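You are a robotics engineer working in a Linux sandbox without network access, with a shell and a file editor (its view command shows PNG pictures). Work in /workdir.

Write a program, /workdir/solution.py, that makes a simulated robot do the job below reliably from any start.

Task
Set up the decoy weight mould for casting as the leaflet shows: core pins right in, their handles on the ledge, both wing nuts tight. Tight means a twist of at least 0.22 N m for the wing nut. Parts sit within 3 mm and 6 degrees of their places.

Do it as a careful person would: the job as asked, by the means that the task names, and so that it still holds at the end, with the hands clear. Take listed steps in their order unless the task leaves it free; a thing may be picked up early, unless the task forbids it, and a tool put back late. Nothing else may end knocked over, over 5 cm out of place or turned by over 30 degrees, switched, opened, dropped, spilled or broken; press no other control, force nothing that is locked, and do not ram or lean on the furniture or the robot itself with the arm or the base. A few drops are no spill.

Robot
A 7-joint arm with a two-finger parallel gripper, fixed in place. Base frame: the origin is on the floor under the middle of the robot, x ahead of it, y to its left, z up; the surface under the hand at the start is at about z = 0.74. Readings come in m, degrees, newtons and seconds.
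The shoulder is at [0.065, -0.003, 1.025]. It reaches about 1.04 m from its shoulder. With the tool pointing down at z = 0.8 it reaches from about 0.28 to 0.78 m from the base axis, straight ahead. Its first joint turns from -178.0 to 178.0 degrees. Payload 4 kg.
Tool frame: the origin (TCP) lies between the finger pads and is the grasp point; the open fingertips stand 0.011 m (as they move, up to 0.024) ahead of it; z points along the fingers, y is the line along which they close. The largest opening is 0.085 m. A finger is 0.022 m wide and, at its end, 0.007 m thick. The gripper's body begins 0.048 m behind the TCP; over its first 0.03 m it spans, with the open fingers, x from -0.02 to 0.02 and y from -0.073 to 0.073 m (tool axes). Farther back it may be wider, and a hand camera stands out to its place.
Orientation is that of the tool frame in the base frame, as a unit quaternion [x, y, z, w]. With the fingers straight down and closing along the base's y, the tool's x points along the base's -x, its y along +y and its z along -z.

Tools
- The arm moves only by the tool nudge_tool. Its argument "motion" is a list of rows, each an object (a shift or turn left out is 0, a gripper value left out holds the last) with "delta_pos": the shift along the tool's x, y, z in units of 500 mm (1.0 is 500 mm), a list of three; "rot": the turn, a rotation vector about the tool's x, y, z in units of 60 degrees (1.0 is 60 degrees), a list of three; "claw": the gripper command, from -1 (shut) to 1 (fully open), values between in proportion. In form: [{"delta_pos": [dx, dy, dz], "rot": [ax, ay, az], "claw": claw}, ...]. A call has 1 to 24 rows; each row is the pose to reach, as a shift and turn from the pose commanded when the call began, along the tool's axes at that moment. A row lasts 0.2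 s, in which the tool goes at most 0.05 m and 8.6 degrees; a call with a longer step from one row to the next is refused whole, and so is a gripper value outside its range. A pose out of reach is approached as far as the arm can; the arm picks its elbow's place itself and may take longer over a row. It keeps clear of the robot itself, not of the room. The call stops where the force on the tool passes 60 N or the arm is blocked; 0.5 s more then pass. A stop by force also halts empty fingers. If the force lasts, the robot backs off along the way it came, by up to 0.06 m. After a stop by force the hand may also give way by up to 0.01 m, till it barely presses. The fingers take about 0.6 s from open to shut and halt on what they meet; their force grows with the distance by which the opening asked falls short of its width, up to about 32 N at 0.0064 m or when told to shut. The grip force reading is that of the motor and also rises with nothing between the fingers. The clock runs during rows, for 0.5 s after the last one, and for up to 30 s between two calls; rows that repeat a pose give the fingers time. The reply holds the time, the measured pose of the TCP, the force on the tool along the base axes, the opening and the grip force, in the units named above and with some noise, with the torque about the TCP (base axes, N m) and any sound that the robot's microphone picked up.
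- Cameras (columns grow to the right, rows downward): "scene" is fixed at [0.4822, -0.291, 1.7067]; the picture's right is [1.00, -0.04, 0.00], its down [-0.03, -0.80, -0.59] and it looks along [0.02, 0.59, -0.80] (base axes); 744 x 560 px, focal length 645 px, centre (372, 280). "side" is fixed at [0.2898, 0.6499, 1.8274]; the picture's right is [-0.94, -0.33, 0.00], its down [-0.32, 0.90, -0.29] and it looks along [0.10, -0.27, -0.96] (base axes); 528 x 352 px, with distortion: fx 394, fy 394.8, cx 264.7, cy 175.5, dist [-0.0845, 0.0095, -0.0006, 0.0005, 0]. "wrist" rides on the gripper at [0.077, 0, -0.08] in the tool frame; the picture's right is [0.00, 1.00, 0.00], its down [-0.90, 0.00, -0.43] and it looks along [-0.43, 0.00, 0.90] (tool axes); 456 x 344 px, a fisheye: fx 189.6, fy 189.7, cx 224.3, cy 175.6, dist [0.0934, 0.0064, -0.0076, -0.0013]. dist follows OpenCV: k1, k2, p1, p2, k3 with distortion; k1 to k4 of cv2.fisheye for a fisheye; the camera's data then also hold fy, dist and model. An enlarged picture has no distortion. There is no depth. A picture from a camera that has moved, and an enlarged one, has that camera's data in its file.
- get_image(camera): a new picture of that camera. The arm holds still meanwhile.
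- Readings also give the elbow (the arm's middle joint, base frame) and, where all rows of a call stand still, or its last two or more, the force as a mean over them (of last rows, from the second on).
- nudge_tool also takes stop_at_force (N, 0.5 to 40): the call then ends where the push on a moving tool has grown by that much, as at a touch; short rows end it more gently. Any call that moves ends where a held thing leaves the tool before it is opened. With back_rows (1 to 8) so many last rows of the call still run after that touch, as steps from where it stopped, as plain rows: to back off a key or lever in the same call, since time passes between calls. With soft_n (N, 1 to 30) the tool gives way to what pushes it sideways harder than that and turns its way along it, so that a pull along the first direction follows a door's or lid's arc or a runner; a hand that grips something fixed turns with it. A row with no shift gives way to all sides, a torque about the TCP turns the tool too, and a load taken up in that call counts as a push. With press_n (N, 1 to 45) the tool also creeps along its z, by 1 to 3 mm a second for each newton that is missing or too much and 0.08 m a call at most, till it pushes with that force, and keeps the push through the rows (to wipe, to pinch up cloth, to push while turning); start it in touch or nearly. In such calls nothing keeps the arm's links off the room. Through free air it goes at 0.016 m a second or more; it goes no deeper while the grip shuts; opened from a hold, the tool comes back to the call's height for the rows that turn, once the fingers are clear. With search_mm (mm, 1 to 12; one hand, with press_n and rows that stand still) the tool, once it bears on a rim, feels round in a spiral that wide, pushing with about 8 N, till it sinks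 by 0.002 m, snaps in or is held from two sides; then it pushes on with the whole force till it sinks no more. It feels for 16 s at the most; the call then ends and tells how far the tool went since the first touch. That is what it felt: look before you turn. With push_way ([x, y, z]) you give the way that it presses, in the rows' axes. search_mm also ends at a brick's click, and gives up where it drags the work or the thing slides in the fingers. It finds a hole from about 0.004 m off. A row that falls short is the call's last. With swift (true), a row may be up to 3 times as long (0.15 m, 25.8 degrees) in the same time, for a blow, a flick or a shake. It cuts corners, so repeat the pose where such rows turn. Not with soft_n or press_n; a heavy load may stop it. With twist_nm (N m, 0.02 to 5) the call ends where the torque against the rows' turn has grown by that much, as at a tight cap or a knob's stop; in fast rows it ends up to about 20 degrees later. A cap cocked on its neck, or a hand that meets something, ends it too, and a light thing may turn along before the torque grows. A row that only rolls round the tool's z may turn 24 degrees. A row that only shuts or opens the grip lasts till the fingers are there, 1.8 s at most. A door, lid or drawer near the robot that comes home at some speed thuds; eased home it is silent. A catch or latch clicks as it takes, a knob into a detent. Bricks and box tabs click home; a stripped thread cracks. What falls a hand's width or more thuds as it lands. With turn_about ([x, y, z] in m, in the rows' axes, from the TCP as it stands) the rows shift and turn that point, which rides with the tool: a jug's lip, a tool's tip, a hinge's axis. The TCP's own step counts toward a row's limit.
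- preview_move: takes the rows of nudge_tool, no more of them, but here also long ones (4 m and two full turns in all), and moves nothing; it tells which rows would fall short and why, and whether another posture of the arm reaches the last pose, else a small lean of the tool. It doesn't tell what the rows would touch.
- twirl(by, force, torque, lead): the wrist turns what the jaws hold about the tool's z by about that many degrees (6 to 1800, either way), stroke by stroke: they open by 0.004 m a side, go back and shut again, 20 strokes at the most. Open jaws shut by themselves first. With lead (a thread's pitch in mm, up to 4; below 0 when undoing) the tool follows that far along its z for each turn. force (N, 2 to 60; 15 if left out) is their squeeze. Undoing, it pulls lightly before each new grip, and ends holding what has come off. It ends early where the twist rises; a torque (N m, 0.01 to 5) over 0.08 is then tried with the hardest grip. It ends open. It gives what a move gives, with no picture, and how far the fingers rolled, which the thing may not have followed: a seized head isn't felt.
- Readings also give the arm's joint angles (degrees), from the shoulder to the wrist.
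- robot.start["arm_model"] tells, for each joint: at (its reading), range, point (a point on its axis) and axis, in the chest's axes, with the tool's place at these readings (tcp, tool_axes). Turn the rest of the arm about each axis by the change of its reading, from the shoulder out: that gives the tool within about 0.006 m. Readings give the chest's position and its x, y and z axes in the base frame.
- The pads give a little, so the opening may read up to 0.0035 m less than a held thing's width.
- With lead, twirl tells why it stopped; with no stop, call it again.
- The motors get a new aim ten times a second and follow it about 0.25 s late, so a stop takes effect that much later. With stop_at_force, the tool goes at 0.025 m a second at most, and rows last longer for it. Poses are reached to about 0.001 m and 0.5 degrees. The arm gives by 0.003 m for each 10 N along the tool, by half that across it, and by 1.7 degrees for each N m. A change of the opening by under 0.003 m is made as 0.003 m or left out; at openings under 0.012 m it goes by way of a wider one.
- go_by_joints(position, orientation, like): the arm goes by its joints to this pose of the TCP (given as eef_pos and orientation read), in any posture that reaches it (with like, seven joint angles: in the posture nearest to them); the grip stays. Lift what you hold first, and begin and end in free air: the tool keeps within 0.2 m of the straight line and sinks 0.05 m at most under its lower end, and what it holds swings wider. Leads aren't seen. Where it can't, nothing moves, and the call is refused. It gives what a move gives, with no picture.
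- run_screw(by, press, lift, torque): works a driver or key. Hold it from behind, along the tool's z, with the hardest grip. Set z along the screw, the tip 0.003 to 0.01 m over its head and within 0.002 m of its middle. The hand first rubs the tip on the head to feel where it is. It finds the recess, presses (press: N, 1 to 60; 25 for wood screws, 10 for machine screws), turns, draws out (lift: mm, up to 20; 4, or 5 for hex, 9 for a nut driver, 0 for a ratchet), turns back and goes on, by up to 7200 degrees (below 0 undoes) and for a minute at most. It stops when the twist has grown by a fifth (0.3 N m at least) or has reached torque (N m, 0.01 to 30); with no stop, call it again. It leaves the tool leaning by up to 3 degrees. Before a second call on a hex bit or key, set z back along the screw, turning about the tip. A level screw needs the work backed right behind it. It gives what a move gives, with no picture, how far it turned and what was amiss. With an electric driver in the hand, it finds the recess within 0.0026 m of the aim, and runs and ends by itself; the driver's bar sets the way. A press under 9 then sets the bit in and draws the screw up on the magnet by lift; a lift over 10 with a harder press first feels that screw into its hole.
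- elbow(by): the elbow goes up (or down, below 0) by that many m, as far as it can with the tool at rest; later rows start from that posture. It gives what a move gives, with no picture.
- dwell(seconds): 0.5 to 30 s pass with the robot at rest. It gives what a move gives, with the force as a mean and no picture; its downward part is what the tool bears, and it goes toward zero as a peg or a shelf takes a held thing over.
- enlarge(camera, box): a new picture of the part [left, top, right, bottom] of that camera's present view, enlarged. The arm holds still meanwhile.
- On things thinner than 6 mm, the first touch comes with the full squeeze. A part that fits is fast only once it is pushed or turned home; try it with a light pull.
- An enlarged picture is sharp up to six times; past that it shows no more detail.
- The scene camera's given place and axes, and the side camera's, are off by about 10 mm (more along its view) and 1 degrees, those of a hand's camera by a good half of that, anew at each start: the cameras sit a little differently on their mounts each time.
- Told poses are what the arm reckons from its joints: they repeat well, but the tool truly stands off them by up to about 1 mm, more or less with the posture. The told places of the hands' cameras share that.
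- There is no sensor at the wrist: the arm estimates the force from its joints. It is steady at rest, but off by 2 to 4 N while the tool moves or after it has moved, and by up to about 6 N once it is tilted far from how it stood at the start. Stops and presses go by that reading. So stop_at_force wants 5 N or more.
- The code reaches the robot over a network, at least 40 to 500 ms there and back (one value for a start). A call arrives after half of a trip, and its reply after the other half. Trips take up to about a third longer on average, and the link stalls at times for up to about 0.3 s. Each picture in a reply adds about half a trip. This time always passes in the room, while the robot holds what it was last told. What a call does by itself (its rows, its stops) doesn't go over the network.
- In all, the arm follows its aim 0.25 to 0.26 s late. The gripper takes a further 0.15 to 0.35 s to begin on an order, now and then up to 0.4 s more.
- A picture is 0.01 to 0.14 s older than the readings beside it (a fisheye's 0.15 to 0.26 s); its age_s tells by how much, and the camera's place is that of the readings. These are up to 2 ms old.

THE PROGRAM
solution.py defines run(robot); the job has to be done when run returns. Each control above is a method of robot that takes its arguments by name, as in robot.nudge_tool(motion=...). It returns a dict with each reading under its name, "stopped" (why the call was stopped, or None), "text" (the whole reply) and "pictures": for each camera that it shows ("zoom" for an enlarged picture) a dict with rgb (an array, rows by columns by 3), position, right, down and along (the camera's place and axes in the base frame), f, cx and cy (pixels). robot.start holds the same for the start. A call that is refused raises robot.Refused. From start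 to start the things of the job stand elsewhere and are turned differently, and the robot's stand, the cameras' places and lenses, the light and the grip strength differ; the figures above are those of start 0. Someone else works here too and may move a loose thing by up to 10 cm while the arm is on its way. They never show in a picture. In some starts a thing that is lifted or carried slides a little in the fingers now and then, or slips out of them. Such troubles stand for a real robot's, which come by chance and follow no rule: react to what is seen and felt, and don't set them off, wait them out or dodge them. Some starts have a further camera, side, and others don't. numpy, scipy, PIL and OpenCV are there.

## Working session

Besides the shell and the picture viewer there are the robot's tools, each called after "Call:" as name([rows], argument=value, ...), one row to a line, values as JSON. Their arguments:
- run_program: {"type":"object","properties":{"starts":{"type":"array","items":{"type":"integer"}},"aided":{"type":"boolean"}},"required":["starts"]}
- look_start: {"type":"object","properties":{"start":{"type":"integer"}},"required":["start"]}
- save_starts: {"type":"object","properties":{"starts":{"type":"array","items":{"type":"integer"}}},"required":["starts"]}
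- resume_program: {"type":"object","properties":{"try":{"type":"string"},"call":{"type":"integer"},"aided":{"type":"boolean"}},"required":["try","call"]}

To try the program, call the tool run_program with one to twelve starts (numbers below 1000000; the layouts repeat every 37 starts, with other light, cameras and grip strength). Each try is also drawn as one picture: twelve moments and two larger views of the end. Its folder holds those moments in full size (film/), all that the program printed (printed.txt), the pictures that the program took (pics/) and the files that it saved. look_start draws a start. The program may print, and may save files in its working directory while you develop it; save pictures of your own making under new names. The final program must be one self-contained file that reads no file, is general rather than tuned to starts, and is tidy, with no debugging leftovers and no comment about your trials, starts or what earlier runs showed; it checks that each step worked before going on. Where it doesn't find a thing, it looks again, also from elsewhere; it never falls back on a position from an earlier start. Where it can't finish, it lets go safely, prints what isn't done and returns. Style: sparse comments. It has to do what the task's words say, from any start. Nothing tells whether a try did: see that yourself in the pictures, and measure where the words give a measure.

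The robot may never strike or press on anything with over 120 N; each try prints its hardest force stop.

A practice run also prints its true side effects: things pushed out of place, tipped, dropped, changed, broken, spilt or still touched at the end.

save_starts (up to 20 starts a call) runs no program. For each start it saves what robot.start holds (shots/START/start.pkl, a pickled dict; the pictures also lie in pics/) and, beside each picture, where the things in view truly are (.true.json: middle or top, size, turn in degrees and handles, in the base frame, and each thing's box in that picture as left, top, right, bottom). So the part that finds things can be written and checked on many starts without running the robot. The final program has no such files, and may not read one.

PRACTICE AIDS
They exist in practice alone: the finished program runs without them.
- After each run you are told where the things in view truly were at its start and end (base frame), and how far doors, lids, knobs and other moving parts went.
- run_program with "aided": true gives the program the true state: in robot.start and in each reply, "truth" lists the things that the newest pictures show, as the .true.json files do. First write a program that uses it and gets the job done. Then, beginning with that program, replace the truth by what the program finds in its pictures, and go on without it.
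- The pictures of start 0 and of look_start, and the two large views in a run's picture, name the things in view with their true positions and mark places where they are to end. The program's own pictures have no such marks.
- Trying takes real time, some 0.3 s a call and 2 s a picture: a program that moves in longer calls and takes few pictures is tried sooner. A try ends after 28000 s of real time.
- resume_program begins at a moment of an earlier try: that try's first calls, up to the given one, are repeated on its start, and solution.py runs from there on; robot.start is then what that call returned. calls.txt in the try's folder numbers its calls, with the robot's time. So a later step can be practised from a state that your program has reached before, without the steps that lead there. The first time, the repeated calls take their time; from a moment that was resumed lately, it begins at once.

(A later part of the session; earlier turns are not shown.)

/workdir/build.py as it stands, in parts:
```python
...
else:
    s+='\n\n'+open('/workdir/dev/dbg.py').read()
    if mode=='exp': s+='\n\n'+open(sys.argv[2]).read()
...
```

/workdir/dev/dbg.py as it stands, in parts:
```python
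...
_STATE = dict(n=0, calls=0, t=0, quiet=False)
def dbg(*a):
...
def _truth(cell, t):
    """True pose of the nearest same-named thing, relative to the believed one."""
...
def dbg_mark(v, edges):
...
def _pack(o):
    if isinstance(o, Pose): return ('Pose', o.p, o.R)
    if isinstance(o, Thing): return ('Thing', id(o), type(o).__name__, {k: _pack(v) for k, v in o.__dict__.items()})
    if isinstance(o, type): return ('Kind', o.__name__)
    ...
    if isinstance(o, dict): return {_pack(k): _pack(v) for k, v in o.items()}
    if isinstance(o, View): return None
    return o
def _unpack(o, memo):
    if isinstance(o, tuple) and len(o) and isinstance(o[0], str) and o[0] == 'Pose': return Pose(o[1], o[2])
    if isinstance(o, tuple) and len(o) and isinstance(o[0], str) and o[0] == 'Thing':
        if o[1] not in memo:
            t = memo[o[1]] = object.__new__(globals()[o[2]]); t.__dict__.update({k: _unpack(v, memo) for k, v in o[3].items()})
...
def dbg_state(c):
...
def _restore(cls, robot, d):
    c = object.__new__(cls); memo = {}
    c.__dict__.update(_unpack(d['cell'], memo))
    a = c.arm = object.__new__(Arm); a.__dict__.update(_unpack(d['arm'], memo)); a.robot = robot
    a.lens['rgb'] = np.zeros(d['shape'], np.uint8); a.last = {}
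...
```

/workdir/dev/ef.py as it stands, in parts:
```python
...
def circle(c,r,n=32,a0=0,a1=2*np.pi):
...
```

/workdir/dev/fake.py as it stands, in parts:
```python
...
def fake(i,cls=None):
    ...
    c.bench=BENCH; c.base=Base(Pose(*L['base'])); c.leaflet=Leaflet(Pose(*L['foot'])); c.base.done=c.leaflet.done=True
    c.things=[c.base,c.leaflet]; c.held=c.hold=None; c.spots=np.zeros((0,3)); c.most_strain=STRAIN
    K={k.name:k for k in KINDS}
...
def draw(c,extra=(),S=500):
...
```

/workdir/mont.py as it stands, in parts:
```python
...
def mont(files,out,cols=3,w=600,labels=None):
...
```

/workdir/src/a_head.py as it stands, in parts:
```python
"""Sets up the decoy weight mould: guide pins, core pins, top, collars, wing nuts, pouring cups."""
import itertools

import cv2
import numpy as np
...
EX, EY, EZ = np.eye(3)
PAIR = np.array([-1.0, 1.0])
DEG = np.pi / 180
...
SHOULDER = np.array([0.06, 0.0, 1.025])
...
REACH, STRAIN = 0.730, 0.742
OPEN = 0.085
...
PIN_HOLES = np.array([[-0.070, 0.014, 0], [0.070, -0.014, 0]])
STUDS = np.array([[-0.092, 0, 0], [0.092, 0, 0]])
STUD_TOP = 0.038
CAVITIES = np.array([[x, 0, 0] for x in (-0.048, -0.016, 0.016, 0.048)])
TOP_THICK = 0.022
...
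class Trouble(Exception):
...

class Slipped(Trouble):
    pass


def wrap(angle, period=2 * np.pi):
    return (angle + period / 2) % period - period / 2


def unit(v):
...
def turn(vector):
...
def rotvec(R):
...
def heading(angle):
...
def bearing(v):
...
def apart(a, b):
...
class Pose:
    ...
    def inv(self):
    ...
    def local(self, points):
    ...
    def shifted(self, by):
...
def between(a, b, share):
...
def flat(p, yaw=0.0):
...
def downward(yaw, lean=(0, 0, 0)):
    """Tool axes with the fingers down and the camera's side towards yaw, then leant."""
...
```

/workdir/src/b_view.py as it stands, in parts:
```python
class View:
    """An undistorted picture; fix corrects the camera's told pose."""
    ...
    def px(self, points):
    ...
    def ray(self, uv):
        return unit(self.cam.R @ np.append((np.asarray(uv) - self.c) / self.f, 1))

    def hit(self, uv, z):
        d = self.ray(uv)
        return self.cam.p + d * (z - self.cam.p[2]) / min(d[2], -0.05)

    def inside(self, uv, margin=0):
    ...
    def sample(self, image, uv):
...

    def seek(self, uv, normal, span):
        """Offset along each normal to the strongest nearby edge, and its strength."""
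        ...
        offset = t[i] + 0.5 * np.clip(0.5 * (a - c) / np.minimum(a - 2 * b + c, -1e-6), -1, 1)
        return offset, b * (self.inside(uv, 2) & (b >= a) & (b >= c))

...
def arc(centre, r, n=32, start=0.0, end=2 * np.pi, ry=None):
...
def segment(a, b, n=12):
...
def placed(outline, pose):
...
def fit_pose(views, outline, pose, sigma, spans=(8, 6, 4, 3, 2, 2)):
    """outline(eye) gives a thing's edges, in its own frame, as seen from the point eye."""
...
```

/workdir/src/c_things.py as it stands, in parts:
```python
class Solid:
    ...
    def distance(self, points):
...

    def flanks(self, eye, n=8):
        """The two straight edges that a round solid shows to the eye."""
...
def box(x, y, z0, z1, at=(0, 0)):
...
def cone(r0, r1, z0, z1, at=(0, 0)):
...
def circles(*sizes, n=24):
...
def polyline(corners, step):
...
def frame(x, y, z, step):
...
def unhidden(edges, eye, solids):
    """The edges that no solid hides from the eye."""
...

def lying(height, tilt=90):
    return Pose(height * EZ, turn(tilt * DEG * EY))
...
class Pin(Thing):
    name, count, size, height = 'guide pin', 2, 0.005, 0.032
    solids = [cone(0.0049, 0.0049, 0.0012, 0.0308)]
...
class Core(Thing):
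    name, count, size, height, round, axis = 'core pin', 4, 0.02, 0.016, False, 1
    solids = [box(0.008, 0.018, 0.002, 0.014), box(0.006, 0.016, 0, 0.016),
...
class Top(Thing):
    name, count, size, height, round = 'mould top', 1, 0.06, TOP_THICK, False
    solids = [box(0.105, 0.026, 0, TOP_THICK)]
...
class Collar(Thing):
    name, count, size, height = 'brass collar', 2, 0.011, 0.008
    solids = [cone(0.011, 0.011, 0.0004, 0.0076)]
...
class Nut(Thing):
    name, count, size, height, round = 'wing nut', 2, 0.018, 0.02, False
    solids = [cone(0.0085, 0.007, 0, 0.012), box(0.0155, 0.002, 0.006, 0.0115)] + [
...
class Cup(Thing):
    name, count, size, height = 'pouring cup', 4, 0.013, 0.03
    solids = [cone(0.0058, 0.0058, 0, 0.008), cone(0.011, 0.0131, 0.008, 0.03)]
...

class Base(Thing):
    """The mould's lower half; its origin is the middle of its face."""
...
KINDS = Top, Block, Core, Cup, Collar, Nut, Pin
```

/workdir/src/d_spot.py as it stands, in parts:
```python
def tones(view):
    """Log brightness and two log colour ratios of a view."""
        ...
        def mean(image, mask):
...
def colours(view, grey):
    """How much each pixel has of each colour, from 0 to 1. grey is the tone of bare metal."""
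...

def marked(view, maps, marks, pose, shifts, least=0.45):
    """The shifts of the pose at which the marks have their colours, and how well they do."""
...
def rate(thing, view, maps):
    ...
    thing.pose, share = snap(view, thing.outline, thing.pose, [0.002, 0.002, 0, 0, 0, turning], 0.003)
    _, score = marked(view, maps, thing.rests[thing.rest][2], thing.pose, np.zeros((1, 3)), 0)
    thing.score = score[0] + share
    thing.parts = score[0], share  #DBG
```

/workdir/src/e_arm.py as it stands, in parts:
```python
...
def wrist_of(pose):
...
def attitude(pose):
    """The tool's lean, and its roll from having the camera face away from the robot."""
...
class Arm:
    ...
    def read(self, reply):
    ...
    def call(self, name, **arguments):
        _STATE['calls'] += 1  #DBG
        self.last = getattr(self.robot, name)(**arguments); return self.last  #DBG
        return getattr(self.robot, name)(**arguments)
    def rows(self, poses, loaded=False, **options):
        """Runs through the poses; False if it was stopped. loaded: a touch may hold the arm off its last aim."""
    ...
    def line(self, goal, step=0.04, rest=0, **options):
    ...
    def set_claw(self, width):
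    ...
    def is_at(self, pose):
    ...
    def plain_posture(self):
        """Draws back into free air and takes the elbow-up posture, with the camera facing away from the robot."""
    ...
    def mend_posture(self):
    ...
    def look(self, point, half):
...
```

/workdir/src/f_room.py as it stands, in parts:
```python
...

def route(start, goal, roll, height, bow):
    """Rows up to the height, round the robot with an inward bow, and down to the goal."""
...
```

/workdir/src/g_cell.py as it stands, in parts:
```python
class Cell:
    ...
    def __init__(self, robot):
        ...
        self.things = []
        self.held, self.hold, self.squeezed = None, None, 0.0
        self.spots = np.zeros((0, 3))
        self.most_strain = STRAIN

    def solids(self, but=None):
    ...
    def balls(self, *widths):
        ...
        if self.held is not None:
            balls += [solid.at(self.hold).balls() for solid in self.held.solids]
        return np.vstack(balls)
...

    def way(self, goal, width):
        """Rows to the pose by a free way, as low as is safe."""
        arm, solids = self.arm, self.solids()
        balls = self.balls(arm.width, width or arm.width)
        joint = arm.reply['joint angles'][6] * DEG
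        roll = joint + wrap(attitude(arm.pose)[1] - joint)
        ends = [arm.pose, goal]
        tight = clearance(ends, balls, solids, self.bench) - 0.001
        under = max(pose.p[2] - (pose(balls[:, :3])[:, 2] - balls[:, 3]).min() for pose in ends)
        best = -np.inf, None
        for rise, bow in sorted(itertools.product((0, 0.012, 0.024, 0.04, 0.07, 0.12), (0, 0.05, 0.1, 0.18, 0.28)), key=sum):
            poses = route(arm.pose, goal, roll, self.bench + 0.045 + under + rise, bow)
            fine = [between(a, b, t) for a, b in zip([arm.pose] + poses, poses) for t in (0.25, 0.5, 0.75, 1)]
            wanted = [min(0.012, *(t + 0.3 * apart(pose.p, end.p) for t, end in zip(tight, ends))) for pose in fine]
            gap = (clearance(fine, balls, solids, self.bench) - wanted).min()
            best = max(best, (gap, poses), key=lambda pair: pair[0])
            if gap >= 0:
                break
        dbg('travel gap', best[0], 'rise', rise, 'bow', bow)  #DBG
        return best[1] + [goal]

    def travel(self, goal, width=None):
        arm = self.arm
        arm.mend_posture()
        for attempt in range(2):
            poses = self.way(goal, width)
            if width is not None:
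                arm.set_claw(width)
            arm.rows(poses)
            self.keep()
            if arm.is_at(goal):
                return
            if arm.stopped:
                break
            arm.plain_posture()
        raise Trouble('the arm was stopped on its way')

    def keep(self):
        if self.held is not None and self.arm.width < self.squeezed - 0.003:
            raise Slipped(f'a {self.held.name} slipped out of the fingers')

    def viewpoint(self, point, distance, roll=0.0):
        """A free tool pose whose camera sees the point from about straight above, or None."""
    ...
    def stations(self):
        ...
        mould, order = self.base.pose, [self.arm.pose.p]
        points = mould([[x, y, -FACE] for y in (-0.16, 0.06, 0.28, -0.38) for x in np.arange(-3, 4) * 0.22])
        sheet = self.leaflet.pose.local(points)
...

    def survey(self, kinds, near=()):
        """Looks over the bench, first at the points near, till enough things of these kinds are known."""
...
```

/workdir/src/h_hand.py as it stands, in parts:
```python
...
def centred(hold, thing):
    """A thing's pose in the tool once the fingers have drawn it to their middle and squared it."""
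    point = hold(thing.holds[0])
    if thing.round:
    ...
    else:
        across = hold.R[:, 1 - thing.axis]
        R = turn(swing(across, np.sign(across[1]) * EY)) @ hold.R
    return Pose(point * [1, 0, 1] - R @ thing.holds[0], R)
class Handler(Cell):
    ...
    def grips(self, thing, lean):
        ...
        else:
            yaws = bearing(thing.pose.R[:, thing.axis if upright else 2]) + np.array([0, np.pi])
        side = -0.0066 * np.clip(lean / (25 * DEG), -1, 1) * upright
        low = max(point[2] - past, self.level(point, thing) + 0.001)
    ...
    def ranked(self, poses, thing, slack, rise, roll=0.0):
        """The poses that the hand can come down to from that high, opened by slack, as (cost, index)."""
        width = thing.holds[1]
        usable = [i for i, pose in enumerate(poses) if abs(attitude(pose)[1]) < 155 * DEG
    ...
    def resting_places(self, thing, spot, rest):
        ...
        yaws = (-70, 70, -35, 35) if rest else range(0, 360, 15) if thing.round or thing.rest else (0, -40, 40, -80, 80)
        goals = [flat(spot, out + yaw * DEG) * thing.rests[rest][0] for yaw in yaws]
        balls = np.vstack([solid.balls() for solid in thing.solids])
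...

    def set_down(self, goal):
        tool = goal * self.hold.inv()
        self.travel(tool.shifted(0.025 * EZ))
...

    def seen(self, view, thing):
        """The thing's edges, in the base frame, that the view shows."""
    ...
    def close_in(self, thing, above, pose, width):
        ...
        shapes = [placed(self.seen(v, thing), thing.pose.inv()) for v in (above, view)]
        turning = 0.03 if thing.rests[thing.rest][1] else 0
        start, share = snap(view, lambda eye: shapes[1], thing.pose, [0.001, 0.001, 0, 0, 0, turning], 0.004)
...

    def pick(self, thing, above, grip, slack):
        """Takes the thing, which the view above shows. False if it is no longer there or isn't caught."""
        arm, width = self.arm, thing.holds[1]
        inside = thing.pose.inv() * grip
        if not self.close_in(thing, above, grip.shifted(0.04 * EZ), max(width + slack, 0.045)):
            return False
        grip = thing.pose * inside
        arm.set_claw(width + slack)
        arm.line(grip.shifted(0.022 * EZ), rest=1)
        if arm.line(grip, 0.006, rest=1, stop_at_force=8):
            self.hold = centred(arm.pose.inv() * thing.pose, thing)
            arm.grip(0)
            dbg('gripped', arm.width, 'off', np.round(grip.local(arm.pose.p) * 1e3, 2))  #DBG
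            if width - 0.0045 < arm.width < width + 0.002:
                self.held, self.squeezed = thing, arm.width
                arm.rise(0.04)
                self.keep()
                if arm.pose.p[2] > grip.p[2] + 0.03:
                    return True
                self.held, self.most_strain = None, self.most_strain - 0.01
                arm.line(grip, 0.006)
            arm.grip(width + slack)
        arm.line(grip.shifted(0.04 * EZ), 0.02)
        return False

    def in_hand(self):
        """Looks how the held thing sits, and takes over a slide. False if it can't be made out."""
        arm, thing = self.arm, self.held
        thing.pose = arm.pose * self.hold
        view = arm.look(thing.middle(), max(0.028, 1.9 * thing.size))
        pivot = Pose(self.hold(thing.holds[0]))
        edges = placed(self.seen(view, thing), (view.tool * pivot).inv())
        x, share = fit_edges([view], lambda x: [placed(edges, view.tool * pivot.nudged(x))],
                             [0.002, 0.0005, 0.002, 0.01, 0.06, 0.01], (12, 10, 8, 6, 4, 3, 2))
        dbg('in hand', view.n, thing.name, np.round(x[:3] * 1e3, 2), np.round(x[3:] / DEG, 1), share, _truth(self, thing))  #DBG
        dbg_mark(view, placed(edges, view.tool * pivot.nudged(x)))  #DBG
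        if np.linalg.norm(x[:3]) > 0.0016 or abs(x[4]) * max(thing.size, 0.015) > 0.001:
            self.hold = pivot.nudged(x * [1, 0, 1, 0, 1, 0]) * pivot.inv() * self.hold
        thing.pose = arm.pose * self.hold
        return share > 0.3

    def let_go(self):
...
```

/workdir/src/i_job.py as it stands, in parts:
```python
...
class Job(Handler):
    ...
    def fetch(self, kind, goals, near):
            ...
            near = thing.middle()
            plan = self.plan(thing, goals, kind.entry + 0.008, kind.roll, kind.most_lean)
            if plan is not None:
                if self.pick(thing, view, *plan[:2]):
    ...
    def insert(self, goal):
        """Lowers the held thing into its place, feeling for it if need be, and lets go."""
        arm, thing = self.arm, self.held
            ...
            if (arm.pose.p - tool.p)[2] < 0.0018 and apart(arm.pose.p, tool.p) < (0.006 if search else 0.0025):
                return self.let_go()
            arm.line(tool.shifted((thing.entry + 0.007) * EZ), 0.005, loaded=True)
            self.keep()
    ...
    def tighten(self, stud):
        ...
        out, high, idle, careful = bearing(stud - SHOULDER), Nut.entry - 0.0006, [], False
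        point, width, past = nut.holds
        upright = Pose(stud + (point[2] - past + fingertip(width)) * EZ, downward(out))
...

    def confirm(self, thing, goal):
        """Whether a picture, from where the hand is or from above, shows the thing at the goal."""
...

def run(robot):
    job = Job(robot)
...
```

```bash
cd /workdir && cp -r src /tmp/src_bak3 && python3 - <<'E'
def sub(f,a,b,n=1):
    s=open(f).read(); assert a in s,(f,a); open(f,'w').write(s.replace(a,b,n))
def cut(f,a,b,new):
    s=open(f).read(); i=s.index(a); j=s.index(b,i) if b else len(s); open(f,'w').write(s[:i]+new+s[j:])

# ---- head
sub('src/a_head.py','import itertools\n','import itertools\nfrom collections import namedtuple\n')
cut('src/a_head.py','class Slipped','def wrap','')

# ---- view
sub('src/b_view.py','''    def seek(self''','''    def covered(self, solids, margin):
        """The pixels that the solids cover, each grown by the margin."""
        mask = np.zeros(self.rgb.shape[:2], np.uint8)
        for solid in solids:
            corners = np.clip(self.px(solid.corners(margin)), -20000, 20000).astype(np.int32)
            cv2.fillConvexPoly(mask, cv2.convexHull(corners), 1)
        return mask > 0

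    def seek(self''')
sub('src/b_view.py','''        return unit(self.cam.R @ np.append((np.asarray(uv) - self.c) / self.f, 1))

    def hit(self, uv, z):
        d = self.ray(uv)
        return self.cam.p + d * (z - self.cam.p[2]) / min(d[2], -0.05)
''','''        return np.insert((np.asarray(uv) - self.c) / self.f, 2, 1, axis=-1) @ self.cam.R.T

    def hit(self, uv, z):
        d = self.ray(uv)
        return self.cam.p + d * (z - self.cam.p[2]) / np.minimum(d[..., 2:], -0.05)
''')

# ---- things
sub('src/c_things.py','''    def flanks(self''','''    def corners(self, margin):
        x, y, z = self.half + margin
        if self.taper is None:
            return self.pose(list(itertools.product(x * PAIR, y * PAIR, z * PAIR)))
        return self.pose(circles(*[(x + self.taper * h, h) for h in z * PAIR], n=12)[:, :3])

    def flanks(self''')
cut('src/c_things.py','def lying(','class Base(','''def lying(height, tilt=90, axis=EY):
    return Pose(height * EZ, turn(tilt * DEG * axis))


# A way that a thing can lie: its pose over the bench, the turn in degrees after which it looks alike, and the
# marks that it shows, as (colour, points).
Rest = namedtuple('Rest', 'pose period marks')
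# Where the fingers take a thing, its width there, and how far the fingertips pass that point.
Hold = namedtuple('Hold', 'point width past')


class Thing:
    """A thing on the bench. Its origin lies under its middle as it stands upright.

    places: where its kind goes on the mould, turned by any multiple of spin. entry: how far above its place it
    first meets the mould. sure: the share of its outline that must lie on edges for it to count as seen.
    """
    name, colour, count, solids, rests, rims = '', 'steel', 0, [], [], np.zeros((0, 6))
    round, axis, size, height, roll, most_lean = True, 0, 0.0, 0.0, 0.0, np.pi

    def __init__(self, pose, rest=0, score=0.0):
        self.pose, self.rest, self.score = pose, rest, score
        self.done = False

    def shape(self):
        return [solid.at(self.pose) for solid in self.solids]

    def middle(self):
        return self.pose(self.height / 2 * EZ)

    def outline(self, eye):
        flanks = [solid.flanks(eye) for solid in self.solids if solid.taper is not None]
        return unhidden(np.vstack([self.rims] + flanks), eye, self.solids)

    def caught(self, width):
        return -0.0045 < width - self.hold.width < 0.002


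class Pin(Thing):
    name, count, size, height, sure = 'guide pin', 2, 0.005, 0.032, 0.32
    solids = [cone(0.0049, 0.0049, 0.0012, 0.0308)]
    rims = circles((0.0037, 0.032), (0.0049, 0.0308), (0.0049, 0.0012), (0.0037, 0))
    hold = Hold(0.025 * EZ, 0.0098, 0.006)
    places, spin, entry = PIN_HOLES - 0.016 * EZ, 15, 0.016
    rests = [Rest(lying(0, 0), 0, [('grey', circles((0.0022, 0.032), n=6)), ('-grey', circles((0.008, 0.032), n=12))]),
             Rest(lying(0.0049), 180, [('grey', segment([-0.0049, 0, 0.003], [-0.0049, 0, 0.029], 10)),
                                       ('-grey', np.vstack([segment([0, 0, z], [0, 0, z + 0.006], 3) for z in (-0.01, 0.036)])),
                                       ('-grey', np.vstack([segment([0, y, 0], [0, y, 0.032], 5) for y in 0.009 * PAIR]))])]


class Core(Thing):
    name, colour, count, size, height, sure, round, axis = 'core pin', 'red', 4, 0.02, 0.016, 0.45, False, 1
    solids = [box(0.008, 0.018, 0.002, 0.014), box(0.006, 0.016, 0, 0.016),
              cone(0.0025, 0.0025, 0.018, 0.073).at(lying(0.008, -90, EX))]
    rims = np.vstack([frame(0.006, 0.016, 0.016, 0.003), frame(0.008, 0.018, 0.014, 0.003), frame(0.008, 0.018, 0.002, 0.003)])
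    hold = Hold(0.008 * EZ, 0.016, 0.005)
    places, spin, entry = CAVITIES + [0, -0.0447, -0.008], 360, 0.008
    rests = [Rest(lying(0, 0), 360, [('red', frame(0.005, 0.015, 0.015, 0.005)), ('-red', frame(0.013, 0.023, 0.01, 0.008)),
                                     ('steel', segment([0, 0.024, 0.009], [0, 0.068, 0.009]))])]


class Top(Thing):
    name, count, size, height, sure, round = 'mould top', 1, 0.06, TOP_THICK, 0.45, False
    solids = [box(0.105, 0.026, 0, TOP_THICK)]
    rims = np.vstack([frame(0.1046, 0.0257, TOP_THICK, 0.006)]
                     + [arc(hole + TOP_THICK * EZ, r, 20) for holes, r in
                        ((PIN_HOLES, 0.0053), (STUDS, 0.0047), (CAVITIES, 0.0062)) for hole in holes])
    hold = Hold(0.017 * EZ, 0.052, 0.006)
    places, spin, entry, most_lean = np.zeros((1, 3)), 180, STUD_TOP, 25 * DEG
    rests = [Rest(lying(0, 0), 180, [('grey', frame(0.101, 0.022, TOP_THICK, 0.015)),
                                     ('-grey', frame(0.11, 0.031, TOP_THICK, 0.015))])]


class Collar(Thing):
    name, colour, count, size, height, sure = 'brass collar', 'brass', 2, 0.011, 0.008, 0.32
    solids = [cone(0.011, 0.011, 0.0004, 0.0076)]
    rims = circles((0.0052, 0.008), (0.0108, 0.0078), (0.011, 0.0004), n=32)
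    hold = Hold(0.004 * EZ, 0.022, 0.003)
    places, spin, entry = STUDS + TOP_THICK * EZ, 15, STUD_TOP - TOP_THICK
    rests = [Rest(lying(0, 0), 0, [('brass', circles((0.0082, 0.008), n=12)), ('-brass', circles((0.016, 0.005), n=12))])]


class Nut(Thing):
    name, count, size, height, sure, round = 'wing nut', 2, 0.018, 0.02, 0.36, False
    solids = [cone(0.0085, 0.007, 0, 0.012), box(0.0155, 0.002, 0.006, 0.0115)] + [
        box(0.003, 0.001, 0.013, 0.019, (x, 0)) for x in 0.0165 * PAIR]
    wing = [(0.008, 0.0037), (0.0155, 0.0065), (0.0196, 0.014), (0.0183, 0.0193), (0.014, 0.02), (0.0075, 0.0123)]
    rims = circles((0.007, 0.012), (0.00425, 0.012), (0.0085, 0))
    hub, tips = Hold(0.006 * EZ, 0.016, 0.0045), Hold(0.014 * EZ, 0.039, 0.005)
    places, spin, entry, roll, most_lean = STUDS + 0.03 * EZ, 15, STUD_TOP - 0.03, 80 * DEG, 9 * DEG
    rests = [Rest(lying(0, 0), 180, [('steel', circles((0.0056, 0.012), n=10)), ('-steel', circles((0.0015, 0.012), n=3)),
                                     ('-steel', np.vstack([arc(0.012 * EZ, 0.012, 4, a, a + 2) for a in (0.57, 3.71)])),
                                     ('steel', np.array([[x, 0, 0.0197] for x in (-0.017, -0.015, 0.015, 0.017)]))]),
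             Rest(lying(0.0084, 97, EX), 360, [('steel', np.array([[x, 0.007, z] for x in (-0.002, 0.002) for z in (0.002, 0.006, 0.01)])),
                                               ('steel', np.array([[s * x, 0.002, z] for s in PAIR for x, z in
                                                                   ((0.011, 0.009), (0.015, 0.012), (0.016, 0.017))])),
                                               ('-steel', np.array([[x, 0, 0.018] for x in (-0.005, 0, 0.005)])),
                                               ('-steel', np.array([[x, 0, 0.0] for x in (-0.018, -0.013, 0.013, 0.018)]))])]

    @property
    def hold(self):
        return self.tips if self.rest else self.hub

    def outline(self, eye):
        wings = [polyline([[s * r, y, z] for r, z in self.wing[first:]], 0.002) for s in PAIR
                 for y, first in ((np.sign(eye[1]) * 0.0019, 0), (-np.sign(eye[1]) * 0.0017, 2))]
        return np.vstack([Thing.outline(self, eye), unhidden(np.vstack(wings), eye, self.solids[:1])])


class Cup(Thing):
    name, colour, count, size, height, sure = 'pouring cup', 'copper', 4, 0.013, 0.03, 0.38
    solids = [cone(0.0058, 0.0058, 0, 0.008), cone(0.011, 0.0131, 0.008, 0.03)]
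    rims = circles((0.0131, 0.03), (0.0111, 0.03), (0.011, 0.008), (0.0058, 0), n=32)
    hold = Hold(0.024 * EZ, 0.0255, 0.007)
    places, spin, entry = CAVITIES + 0.0135 * EZ, 15, 0.0085
    rests = [Rest(lying(0, 0), 0, [('copper', circles((0.005, 0.03), (0.0105, 0.03), n=12)),
                                   ('-copper', circles((0.017, 0.027), n=16))]),
             Rest(lying(0.0103, 84.5), 360, [('copper', np.array([[0, y, z] for y in (-0.008, 0, 0.008) for z in (0.011, 0.019, 0.027)])),
                                             ('copper', segment([0, -0.005, 0.002], [0, 0.005, 0.002], 3)),
                                             ('-copper', np.array([[0, y, z] for y in 0.012 * PAIR for z in (0, 0.002)])),
                                             ('-copper', np.vstack([segment([0, y, 0.01], [0, y, 0.03], 3) for y in 0.017 * PAIR]))])]


class Block(Thing):
    name, count, size, height, sure, round = 'pin block', 1, 0.06, 0.013, 0.3, False
    solids = [box(0.1, 0.0425, 0, 0.013)]
    rims = frame(0.1, 0.0425, 0.013, 0.006)
    rests = [Rest(lying(0, 0), 180, [('pale', frame(0.096, 0.038, 0.013, 0.015)), ('-pale', frame(0.105, 0.047, 0.013, 0.015))])]


class Stray(Thing):
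    """A thing that lies awry, known only by the patch that it covers; the fingers close across yaw."""
    round = False

    def __init__(self, kind, patch, yaw):
        middle = flat(patch.mean(0), yaw)
        x, y, _ = middle.local(patch).T
        low, high = np.percentile(y[np.abs(x) < 0.012], (1, 99))
        super().__init__(middle * Pose([0, (low + high) / 2, -0.008]))
        length = 0.075 if kind is Core else np.abs(x).max()
        self.kind, self.name, self.hold = kind, kind.name, Hold(0.008 * EZ, high - low, 0.007)
        self.solids = [box(length, max(np.abs(y).max(), 0.01), -0.3 * length, 0.02)]

    def caught(self, width):
        return width > 0.003


''')
s=open('src/d_spot.py').read()
s=s.replace('thing.rests[thing.rest][1]','thing.rests[thing.rest].period').replace('thing.rests[thing.rest][2]','thing.rests[thing.rest].marks')
s=s.replace('''    thing.score = score[0] + share
''','''    thing.score, thing.share = score[0] + share, share
''')
s=s.replace('''def marked(''','''def changed(view, before, level):
    """The pixels that differ from an earlier view, taken from about the same place, of things near that level."""
    pixels = np.moveaxis(np.indices(view.rgb.shape[:2])[::-1], 0, -1)
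    now, then = tones(view)[..., 0], before.sample(tones(before)[..., 0], before.px(view.hit(pixels, level)))
    then += np.median(now - then)
    around = np.ones((3, 3), np.uint8)
    return (now > cv2.dilate(then, around) + 0.18) | (now < cv2.erode(then, around) - 0.18)


def marked(''')
open('src/d_spot.py','w').write(s)

# ---- room
cut('src/f_room.py','def route(',None,'''def gap_between(a, b):
    """How far the hand and what it holds go, at the most, from pose a to pose b."""
    return max(np.linalg.norm(b.p - a.p), 0.1 * np.linalg.norm(rotvec(b.R @ a.R.T)))


def spaced(poses, step):
    """Poses along the same way, but evenly spread: a step or 8 degrees apart at the most."""
    cost = np.cumsum([0] + [max(gap_between(a, b) / step, np.linalg.norm(rotvec(b.R @ a.R.T)) / (8 * DEG), 1e-6)
                            for a, b in zip(poses, poses[1:])])
    marks = np.interp(np.linspace(0, cost[-1], int(cost[-1]) + 2), cost, np.arange(len(poses))).clip(0, len(poses) - 1.000001)
    return [between(poses[int(t)], poses[int(t) + 1], t % 1) for t in marks]


def route(start, goal, roll, bow):
    """Poses from the start to the goal, round the robot and with an inward bow."""
    (lean0, _), (lean1, roll1) = attitude(start), attitude(goal)
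    a, b = start.p - SHOULDER, goal.p - SHOULDER
    yaw0 = bearing(wrist_of(start) - SHOULDER) + roll
    yaw1 = yaw0 + roll1 - roll + wrap(bearing(wrist_of(goal) - SHOULDER) - bearing(wrist_of(start) - SHOULDER))

    def across(t):
        r = np.hypot(*a[:2]) * (1 - t) + np.hypot(*b[:2]) * t - bow * np.sqrt(4 * t * (1 - t))
        p = SHOULDER + r * heading(bearing(a) + t * wrap(bearing(b) - bearing(a))) + (a[2] + t * (b[2] - a[2])) * EZ
        return within_reach(Pose(p, downward(yaw0 + t * (yaw1 - yaw0), lean0 + t * (lean1 - lean0))))

    return spaced([across(t) for t in np.linspace(0, 1, 41)], 0.01)


def lifted(poses, balls, solids, margin):
    """How much each pose must rise for a way that keeps the margin from the solids and is nowhere steep."""
    along = np.cumsum([0] + [gap_between(a, b) for a, b in zip(poses, poses[1:])])
    rise, close = np.zeros(len(poses)), np.arange(len(poses))
    for step in [0.006] * 10 + [0.02] * 5 + [0.2]:
        close = close[clearance([poses[i].shifted(rise[i] * EZ) for i in close], balls, solids) < margin[close]]
        if not len(close):
            break
        rise[close] += step
    return (rise - np.abs(along - along[:, None])).max(1)
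''')

# ---- cell
cut('src/g_cell.py','    def way(self','    def viewpoint','''    def way(self, goal, width):
        """Rows to the pose by a free way. What is held goes slowly and low, and little of the way over the mould."""
        arm, solids, mould = self.arm, self.solids(), self.base.pose if self.base else Pose([9, 9, 0])
        balls = self.balls(arm.width, width or arm.width)
        floor, margin, step = (0.017, 0.012, 0.01) if self.held else (0.045, 0.018, 0.04)
        joint = arm.reply['joint angles'][6] * DEG
        roll = joint + wrap(attitude(arm.pose)[1] - joint)
        ends, options = [arm.pose, goal], []
        tight = clearance(ends, balls, solids) - 0.001
        for bow in (0, 0.05, -0.05, 0.1, 0.18, 0.28):
            poses = route(arm.pose, goal, roll, bow)
            above = clearance(poses, balls, [], self.bench + floor)
            poses = [pose.shifted(-z * EZ) for pose, z in zip(poses, above if self.held else np.minimum(above, 0))]
            wanted = [min(margin, *(t + 0.5 * apart(pose.p, end.p) for t, end in zip(tight, ends))) for pose in poses]
            rise = lifted(poses, balls, solids, np.array(wanted), [end.p[2] for end in ends])
            places = mould.local([pose.p for pose in poses])
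            risky = (self.base.solids[0].distance(places * [1, 1, 0] - 0.02 * EZ) < 0.02) | (places[:, 1] < -0.23) if self.held else 0
            cost = np.sum(0.003 + rise + 0.05 * risky)
            options.append((cost, [within_reach(pose.shifted(z * EZ)) for pose, z in zip(poses, rise)]))
            if not self.held and rise.max() < 0.05:
                break
        poses = min(options, key=lambda option: option[0])[1]
        dbg('travel gap', np.round([o[0] for o in options], 2), 'top', max(p.p[2] for p in poses) - self.bench)  #DBG
        legs = [[arm.pose, poses[0]], poses, [poses[-1], goal]]
        return [pose for leg, size in zip(legs, (0.6, 1, 0.6)) if leg is poses or gap_between(*leg) > 0.002
                for pose in spaced(leg, size * step)[1:] + leg[-1:]] + [goal]

    def travel(self, goal, width=None):
        arm = self.arm
        arm.mend_posture()
        for attempt in range(2):
            poses = self.way(goal, width)
            if width is not None:
                arm.set_claw(width)
            arm.rows(poses)
            self.keep()
            if arm.is_at(goal):
                return
            if arm.stopped or arm.force[2] > 8:
                break
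            arm.plain_posture()
        arm.rise(0.03, loaded=True)
        raise Trouble('the arm was stopped on its way')

    def keep(self):
        """Raises if what was held has left the fingers."""
        arm, thing = self.arm, self.held
        if thing is not None and arm.width < max(self.squeezed - 0.005, 0.002):
            self.held, self.lost = None, (getattr(thing, 'kind', type(thing)), arm.pose.p)
            self.forget(thing)
            arm.rise(0.04, rest=8)
            raise Trouble(f'a {thing.name} slipped out of the fingers')

    def forget(self, thing):
        self.things = [other for other in self.things if other is not thing]

''')
sub('src/f_room.py','''def lifted(poses, balls, solids, margin):
    """How much each pose must rise for a way that keeps the margin from the solids and is nowhere steep."""''','''def lifted(poses, balls, solids, margin, ends):
    """How much each pose must rise for a way between the ends' heights that keeps the margin and is nowhere steep."""''')
sub('src/f_room.py','''    for step in [0.006]''','''    rise[[0, -1]] = np.maximum(ends - np.array([poses[0].p[2], poses[-1].p[2]]), 0)
    for step in [0.006]''')
sub('src/g_cell.py','''        self.held, self.hold, self.squeezed = None, None, 0.0
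''','''        self.held, self.inside, self.squeezed = None, None, 0.0
        self.lost = self.before = None
''')
sub('src/g_cell.py','solid.at(self.hold)','solid.at(self.inside)')
cut('src/g_cell.py','    def survey(self',None,'''    def enough(self, kind):
        return sum(thing.score > 1.35 for thing in self.loose(kind)) >= self.missing(kind)

    def survey(self):
        """Looks over the bench till all things are known."""
        for point in self.stations():
            if all(map(self.enough, KINDS)):
                return
            view = self.view(point, 0.3, 0.15)
            if view is not None:
                self.scan(view, point, 0.15)

    def overview(self):
        return self.view(self.base.pose([0, -0.01, 0]), 0.25, 0.15)

    def patch(self, kind, view, before=None):
        """Points of the largest patch that looks like the kind but is no known thing, or None.

        On the mould, steel shows only as a change from a view before.
        """
        ground = [thing for thing in self.things if thing.done and isinstance(thing, (Base, Top))]
        mask = colours(view, self.grey)[kind.colour] > 0.5
        if kind.colour == 'steel':
            mould = view.covered([s for thing in ground for s in thing.shape()], 0.003)
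            mask = np.where(mould, before is not None and changed(view, before, self.base.pose.p[2]), mask)
        known = [thing for thing in self.things if thing not in ground and (thing.done or thing.score > 1.35)
                 and not (before and thing.done and thing is not self.leaflet) and not (isinstance(thing, Block) and kind.colour != 'steel')]
        mask &= ~view.covered([s for thing in known for s in thing.shape()] + fingers(view.tool, self.arm.width), 0.002)
        scale = view.f / np.linalg.norm(view.cam.p - view.hit(view.c, self.bench))
        mask = mask.astype(np.uint8)
        for step, size in ((cv2.MORPH_OPEN, 0.001), (cv2.MORPH_CLOSE, 0.005), (cv2.MORPH_OPEN, 0.003)):
            mask = cv2.morphologyEx(mask, step, cv2.getStructuringElement(cv2.MORPH_ELLIPSE, (int(size * scale) | 1,) * 2))
        count, labels, stats, centres = cv2.connectedComponentsWithStats(mask)
        areas = stats[:, cv2.CC_STAT_AREA] / scale ** 2
        for i in sorted(range(1, count), key=lambda i: -areas[i]):
            if kind.area / 4 < areas[i] < kind.area * 2.5 and view.inside(centres[i], 0.012 * scale):
                level = self.bench
                for _ in range(2):
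                    level = self.level(view.hit(centres[i], level + 0.008))
                points = view.hit(np.argwhere(labels == i)[::5, ::-1], level + 0.008)
                dbg('patch', view.n, kind.name, round(areas[i] * 1e6), points.mean(0))  #DBG
                dbg_mark(view, points)  #DBG
                return points
        return None
''')
for k,a in (("'guide pin', 2",'0.0003'),("'core pin'",'0.00055'),("'mould top'",'0.01'),("'brass collar'",'0.00035'),("'wing nut'",'0.00035'),("'pouring cup'",'0.0006')):
    s=open('src/c_things.py').read(); i=s.index(k); j=s.index('\n',i); open('src/c_things.py','w').write(s[:j]+'\n    area = '+a+s[j:])
sub('src/g_cell.py',"for x in np.arange(-3, 4) * 0.22]","for x in np.arange(-2, 3) * 0.22]")

# ---- hand
s=open('src/h_hand.py').read()
s=s.replace('self.hold','self.inside').replace('thing.holds[0]','thing.hold.point').replace('thing.holds[1]','thing.hold.width').replace('thing.holds','thing.hold')
s=s.replace('thing.rests[rest][0]','thing.rests[rest].pose').replace('thing.rests[thing.rest][1]','thing.rests[thing.rest].period')
s=s.replace('''        across = hold.R[:, 1 - thing.axis]
''','''        across = max(hold.R.T[:2], key=lambda axis: abs(axis[1]))
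''')
s=s.replace('''        else:
            yaws = bearing(thing.pose.R[:, thing.axis if upright else 2])''','''        else:
            yaws = bearing(thing.pose.R[:, thing.axis if upright else 2])''')
open('src/h_hand.py','w').write(s)
cut('src/h_hand.py','    def set_down(','    def seen(','''    def set_down(self, goal, deeper=0.002):
        tool = goal * self.inside.inv()
        self.travel(tool.shifted(0.017 * EZ))
        deeper = min(deeper, clearance([tool], hand_balls(self.arm.width), [], self.bench)[0])
        self.arm.line(tool.shifted(-deeper * EZ), 0.003, stop_at_force=6)
        self.keep()
        self.let_go()

    def put_back(self):
        """Sets the held thing down on a bare spot, tilted as it hangs, to be looked for again."""
        arm, thing = self.arm, self.held
        thing.pose = arm.pose * self.inside
        balls = np.vstack([solid.balls() for solid in thing.solids])
        for spot in self.bare_spots(thing):
            goals = [flat(spot, yaw * DEG) * Pose([0, 0, 0], thing.pose.R) for yaw in range(0, 360, 15)]
            goals = [goal.shifted(-clearance([goal], balls, [], self.bench) * EZ) for goal in goals]
            goals = [goal for goal, gap in zip(goals, clearance(goals, balls, self.solids())) if gap > 0.015]
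            ranks = self.ranked([goal * self.inside.inv() for goal in goals], thing, 0.005, 0.03)
            if ranks:
                self.set_down(goals[ranks[0][1]], 0.05)
                break
        else:
            arm.rise(-0.15, 0.004, stop_at_force=6)
            self.let_go()
        self.forget(thing)
        self.lost = getattr(thing, 'kind', type(thing)), thing.middle()

''')
cut('src/h_hand.py','    def pick(','    def in_hand(','''    def pick(self, thing, above, grip, slack):
        """Takes the thing, which the view above shows. False if it is no longer there or isn't caught."""
        relative = thing.pose.inv() * grip
        return (self.close_in(thing, above, grip.shifted(0.04 * EZ), max(thing.hold.width + slack, 0.045))
                and self.take(thing, thing.pose * relative, slack, 0.02))

    def take(self, thing, grip, slack, lift):
        """Comes down from above the grip, shuts the fingers and lifts. False if the thing doesn't come along."""
        arm, width = self.arm, thing.hold.width + slack
        arm.set_claw(width)
        arm.line(grip.shifted(max(lift, 0.022) * EZ), rest=2)
        if arm.line(grip, 0.006, rest=1, stop_at_force=8) or isinstance(thing, Stray):
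            low, self.inside = arm.pose, centred(arm.pose.inv() * thing.pose, thing)
            arm.grip(0)
            dbg('gripped', arm.width, 'off', np.round(grip.local(arm.pose.p) * 1e3, 2))  #DBG
            if thing.caught(arm.width):
                self.held, self.squeezed = thing, arm.width
                arm.rise(lift, 0.005, loaded=True, stop_at_force=20)
                self.keep()
                if arm.pose.p[2] > low.p[2] + lift - 0.006:
                    return True
                self.held, self.most_strain = None, self.most_strain - 0.01
                arm.line(low, 0.006, loaded=True)
            arm.grip(width)
        arm.rise(0.04, loaded=True)
        return False

    def gather(self, kind, patch):
        """Takes what covers the patch, however it lies, and lays it on a bare spot."""
        options = [(Stray(kind, patch + rise * EZ, yaw), rise) for yaw in np.arange(0, 180, 10) * DEG
                   for rise in np.arange(0, 0.03, 0.004)]
        options = [(stray.hold.width + rise + 0.02 * abs(lean) - 0.4 * slack + 0.003 * self.dice.random(), stray, lean, slack)
                   for stray, rise in options for lean in LEANS[::2] for slack in (0.02, 0.012, 0.007)
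                   if stray.hold.width + slack < OPEN]
        for _, stray, lean, slack in sorted(options, key=lambda option: option[0]):
            grips = self.grips(stray, lean)
            for _, i in self.ranked(grips, stray, slack, 0.05):
                dbg('gather', kind.name, 'width', stray.hold.width, 'z', stray.pose.p[2] - self.bench, 'lean', lean / DEG, 'slack', slack)  #DBG
                self.travel(grips[i].shifted(0.05 * EZ), stray.hold.width + slack)
                if self.take(stray, grips[i], slack, 0.05):
                    self.put_back()
                return
        raise Trouble(f'a {kind.name} lies where the fingers have no room')

    def search(self, kind, near):
        """Looks, from the point outward, till all loose things of the kind are known to lie on the bench."""
        near = np.array([*near[:2], self.bench])
        around = sorted(self.stations(), key=lambda point: apart(point, near))
        for point in [near, None] + around:
            on_mould = point is None
            point = self.base.pose.p if on_mould else point
            view = self.overview() if on_mould else self.view(point, 0.25 if point is near else 0.3, 0.15)
            if view is None:
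                continue
            self.scan(view, point, 0.15)
            if self.enough(kind):
                return None
            patch = self.patch(kind, view, self.before if on_mould else None)
            if patch is not None and not (on_mould and kind.colour == 'steel'):
                view = self.view(patch.mean(0), max(0.18, 4 * kind.size), max(0.075, 2.5 * kind.size)) or view
                self.scan(view, patch.mean(0), 0.075)
                if self.enough(kind):
                    return None
                patch = self.patch(kind, view)
            if patch is not None:
                return patch
        return None

    def retrieve(self):
        """Finds the thing that was lost, and brings it onto the bench if it lies anywhere else."""
        for attempt in range(4):
            kind, near = self.lost
            patch = self.search(kind, near)
            if patch is None:
                break
            self.lost = kind, patch.mean(0)
            self.gather(kind, patch)
        if not self.loose(kind):
            raise Trouble(f'a {kind.name} was not found')
        self.lost = None

    def find(self, kind, near):
        """A loose thing of the kind, freshly seen from close above, and that view."""
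        half = max(0.075, 2.2 * kind.size)
        for attempt in range(5):
            if self.loose(kind):
                guess = min(self.loose(kind), key=lambda t: apart(t.middle(), near) - min(t.score, 1.35) * 5)
                near = guess.middle()
                self.forget(guess)
                view = self.view(near, max(0.18, 1.6 * half), half)
                for thing in self.scan(view, near, half) if view else ():
                    if isinstance(thing, kind) and apart(thing.middle(), near) < 0.03:
                        if thing.score > 1.4 - 0.04 * attempt and thing.share > kind.sure - 0.03 * attempt:
                            return thing, view
                        self.forget(thing)
                patch = view and self.patch(kind, view)
                if patch is not None and apart(patch.mean(0), near) < 0.03:
                    self.gather(kind, patch)
            self.lost = self.lost or (kind, near)
            near = self.lost[1]
            self.retrieve()
        raise Trouble(f'a {kind.name} could not be made out')

''')
sub('src/h_hand.py','return share > 0.3\n','return share > thing.sure\n')
sub('src/h_hand.py','arm.grip(thing.hold.width + 0.005)','arm.grip(max(arm.width, thing.hold.width) + 0.005)')
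sub('src/g_cell.py','        self.most_strain = STRAIN\n','        self.most_strain, self.dice = STRAIN, np.random.default_rng(0)\n')

# ---- job
s=open('src/i_job.py').read()
s=s.replace('self.hold','self.inside').replace('nut.holds','nut.hold')
open('src/i_job.py','w').write(s)
sub('src/i_job.py','''            plan = self.plan(thing, goals, kind.entry + 0.008, kind.roll, kind.most_lean)
''','''            plan = None if thing.rest else self.plan(thing, goals, kind.entry + 0.008, kind.roll, kind.most_lean)
''')
cut('src/i_job.py','    def confirm(','def run(','''    def confirm(self, thing):
        """Whether a picture, from where the hand is or from above, shows the thing in its place."""
        half, goal = max(0.035, 1.9 * thing.size), thing.pose
        for again in (False, True):
            view = self.view(goal(thing.height * EZ), max(0.17, 1.6 * half), half) if again else self.arm.look(goal.p, half)
            if view is not None:
                edges = placed(self.seen(view, thing), goal.inv())
                sigma = [0.001, 0.001, 0.0005, 0, 0, 0 if thing.round else 0.05]
                pose, share = fit_pose([view], lambda eye: edges, goal, sigma, (14, 10, 8, 6, 4, 3, 2))
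                dbg('confirm', view.n, thing.name, 0, np.round(goal.local(pose.p) * 1e3, 2), share, _truth(self, thing))  #DBG
                if share > thing.sure and np.linalg.norm(pose.p - goal.p) < 0.0025:
                    return True
        return False

    def fit(self, kind, index):
        goals = [self.base.pose * flat(kind.places[index], a * DEG) for a in range(0, 360, kind.spin)]
        goal = self.fetch(kind, goals, goals[0].p)
        thing = self.held
        self.travel((goal * self.inside.inv()).shifted((kind.entry + 0.007) * EZ))
        dbg_state(self)  #DBG
        if kind is Nut:
            self.tighten(self.start_thread(goal))
        else:
            grip = self.insert(goal)
            thing.pose = goal
            if not self.confirm(thing):
                self.travel(grip.shifted(0.05 * EZ), thing.hold.width + 0.006)
                if not self.take(thing, grip, 0.006, kind.entry + 0.01):
                    self.forget(thing)
                    self.lost = kind, goal.p
                raise Trouble(f'a {kind.name} is not seen in its place')
        thing.done = True
        self.fitted[kind, index] = thing

    def review(self):
        """Looks over the mould, and strikes off what lies open to view but is no longer in its place."""
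        self.before = self.overview()
        for (kind, index), thing in list(self.fitted.items()):
            cover = {Pin: (Top, 0), Core: (Top, 0), Top: (Collar, 0), Collar: (Nut, index), Nut: (Nut, index)}.get(kind)
            if cover not in self.fitted and not self.confirm(thing):
                del self.fitted[kind, index]
                self.forget(thing)
                self.lost = kind, thing.middle()
                raise Trouble(f'a {kind.name} has left its place')

    def advance(self, shaken):
        """Clears up after any mishap, then takes the next step. False once there is none."""
        if self.held is not None:
            self.put_back()
        if self.lost is not None:
            self.retrieve()
        if shaken or not self.to_do() or self.to_do()[0][0].colour == 'steel':
            self.review()
        for step in self.to_do()[:1]:
            self.fit(*step)
            return True
        return False

    def finish(self):
        if self.base is None:
            self.find_mould()
            self.survey()
        in_a_row = 0
        for _ in range(45):
            dbg_state(self)  #DBG
            try:
                if not self.advance(in_a_row > 0):
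                    return
                in_a_row = 0
            except Trouble as trouble:
                dbg('TROUBLE', trouble)  #DBG
                in_a_row += 1
                if in_a_row > 5:
                    raise
        raise Trouble('too much went wrong')

    def withdraw(self):
        if self.held is not None:
            self.put_back()
        self.arm.line(within_reach(self.arm.pose.shifted(0.1 * EZ)), 0.03)


''')
sub('src/i_job.py','''                return self.let_go()
''','''                grip = arm.pose
                self.let_go()
                return grip
''')
sub('src/i_job.py','"""Lowers the held thing into its place, feeling for it if need be, and lets go."""','"""Lowers the held thing into its place, feeling for it if need be, and lets go. Gives the tool\'s pose there."""')
sub('src/e_arm.py',"        _STATE['calls'] += 1  #DBG\n","        _tick()  #DBG\n")
open('dev/dbg.py','a').write('''def _tick():
    _STATE['calls'] += 1; _STATE['own'] = _STATE.get('own', 0) + 1
    if _STATE['own'] > _STATE.get('budget', 800): raise SystemError('debug budget used up')
''')
sub('dev/dbg.py',"    if isinstance(o, View): return None\n","""    if isinstance(o, View): return ('View', cv2.imencode('.png', o.rgb)[1], o.f, o.c, o.p0, o.R0, o.fix)
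    if isinstance(o, np.random.Generator): return None
""")
sub('dev/dbg.py',"def _unpack(o, memo):\n","""def _unpack(o, memo):
    if isinstance(o, tuple) and len(o) and isinstance(o[0], str) and o[0] == 'View':
        return View(dict(rgb=cv2.imdecode(o[1], 1), f=o[2], cx=o[3][0] + .5, cy=o[3][1] + .5, position=o[4], right=o[5][:, 0], down=o[5][:, 1], along=o[5][:, 2]), o[6])
""")
sub('dev/dbg.py',"    c.__dict__.update(_unpack(d['cell'], memo))\n","""    c.lost = c.before = None; c.most_strain = STRAIN
    c.__dict__.update(_unpack(d['cell'], memo)); c.dice = np.random.default_rng(0)
    if 'hold' in c.__dict__: c.inside = c.__dict__.pop('hold')
""")
sub('dev/dbg.py',"    if isinstance(o, Thing): return","    if isinstance(o, Stray): return None\n    if isinstance(o, Thing): return")
sub('dev/fake.py',"c.held=c.hold=None","c.held=c.inside=c.lost=c.before=None")
E
python3 build.py && cat > dev/t_way.py <<'E'
from fake import *
import time,types
ims=[]
for i in (0,9,13,5):
    c=fake(i,Job); im=draw(c,S=700); f=lambda p:(int((p[0]+.3)*700),int((1.0-p[1])*700))
    for kind in (Pin,Core,Top,Collar,Nut,Cup):
        for j in range(kind.count):
            goals=[c.base.pose*flat(kind.places[j],a*DEG) for a in range(0,360,kind.spin)]
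            t=min(c.loose(kind),key=lambda t:apart(t.middle(),goals[0].p))
            p=c.plan(t,goals,kind.entry+.008,kind.roll)
            if p is None: t.pose=goals[0]; t.done=True; continue
            c.held=t; c.inside=p[0].inv()*t.pose; P=p[0].shifted(.02*EZ)
            c.arm=types.SimpleNamespace(pose=P,width=t.hold.width,reply={'joint angles':[0]*6+[attitude(P)[1]/DEG]})
            t0=time.time(); R=c.way((p[2]*c.inside.inv()).shifted((kind.entry+.007)*EZ),None); dt=time.time()-t0
            g=clearance(R,c.balls(t.hold.width),c.solids(),c.bench)
            st=max(np.linalg.norm(a.p-b.p) for a,b in zip([P]+R,R)); an=max(np.linalg.norm(rotvec(a.R@b.R.T)) for a,b in zip([P]+R,R))/DEG
            z=[(r*c.inside).p[2]-c.bench for r in R]
            if i==0: print(i,kind.__name__,len(R),'%.1fs gap %.1f step %.1f %.1f'%(dt,g.min()*1e3,st*1e3,an),np.round(np.array(z[::4])*1e3).astype(int))
            for r,h in zip(R,z): cv2.circle(im,f(r.p),1+int(h>.03)+int(h>.05),(0,int(min(255,h*3000)),255),-1)
            c.held=None; t.pose=p[2]; t.done=True
    ims.append(im[200:800,250:])
mont.mont(ims,'/workdir/m1.png',2,720)
E
cd dev && python3 t_way.py
```

```text
0 Pin 26 0.2s gap 5.4 step 9.8 1.7 [28 29 28 17 17 36 33]
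0 Pin 57 0.3s gap 5.4 step 10.0 1.6 [28 19 17 25 27 17 23 17 17 17 17 17 35 41 33]
0 Core 25 0.2s gap 8.7 step 9.6 0.1 [18 18 18 18 36 41 33]
0 Core 59 0.4s gap 8.7 step 9.9 2.6 [18 18 18 18 18 18 18 18 18 18 18 40 42 45 33]
0 Collar 29 0.5s gap 6.9 step 9.9 0.9 [17 26 47 38 28 56 77 71]
0 Collar 31 0.3s gap 6.9 step 9.8 0.3 [17 17 33 17 18 45 72 71]
0 Nut 50 0.4s gap 6.1 step 9.9 5.7 [18 18 18 18 18 18 18 18 18 25 52 74 71]
0 Nut 33 0.3s gap 6.1 step 9.9 0.6 [18 18 18 18 18 23 51 74 71]
0 Cup 20 0.3s gap 6.4 step 9.7 5.6 [18 18 29 56 59]
0 Cup 30 0.3s gap 5.4 step 9.7 3.8 [18 18 18 18 18 43 66 56]
0 Cup 43 0.3s gap 5.5 step 9.8 2.4 [18 18 18 18 18 18 41 69 96 78 55]
0 Cup 53 0.4s gap 5.4 step 9.9 2.1 [18 18 18 18 18 18 18 18 18 18 27 54 69 55]
```

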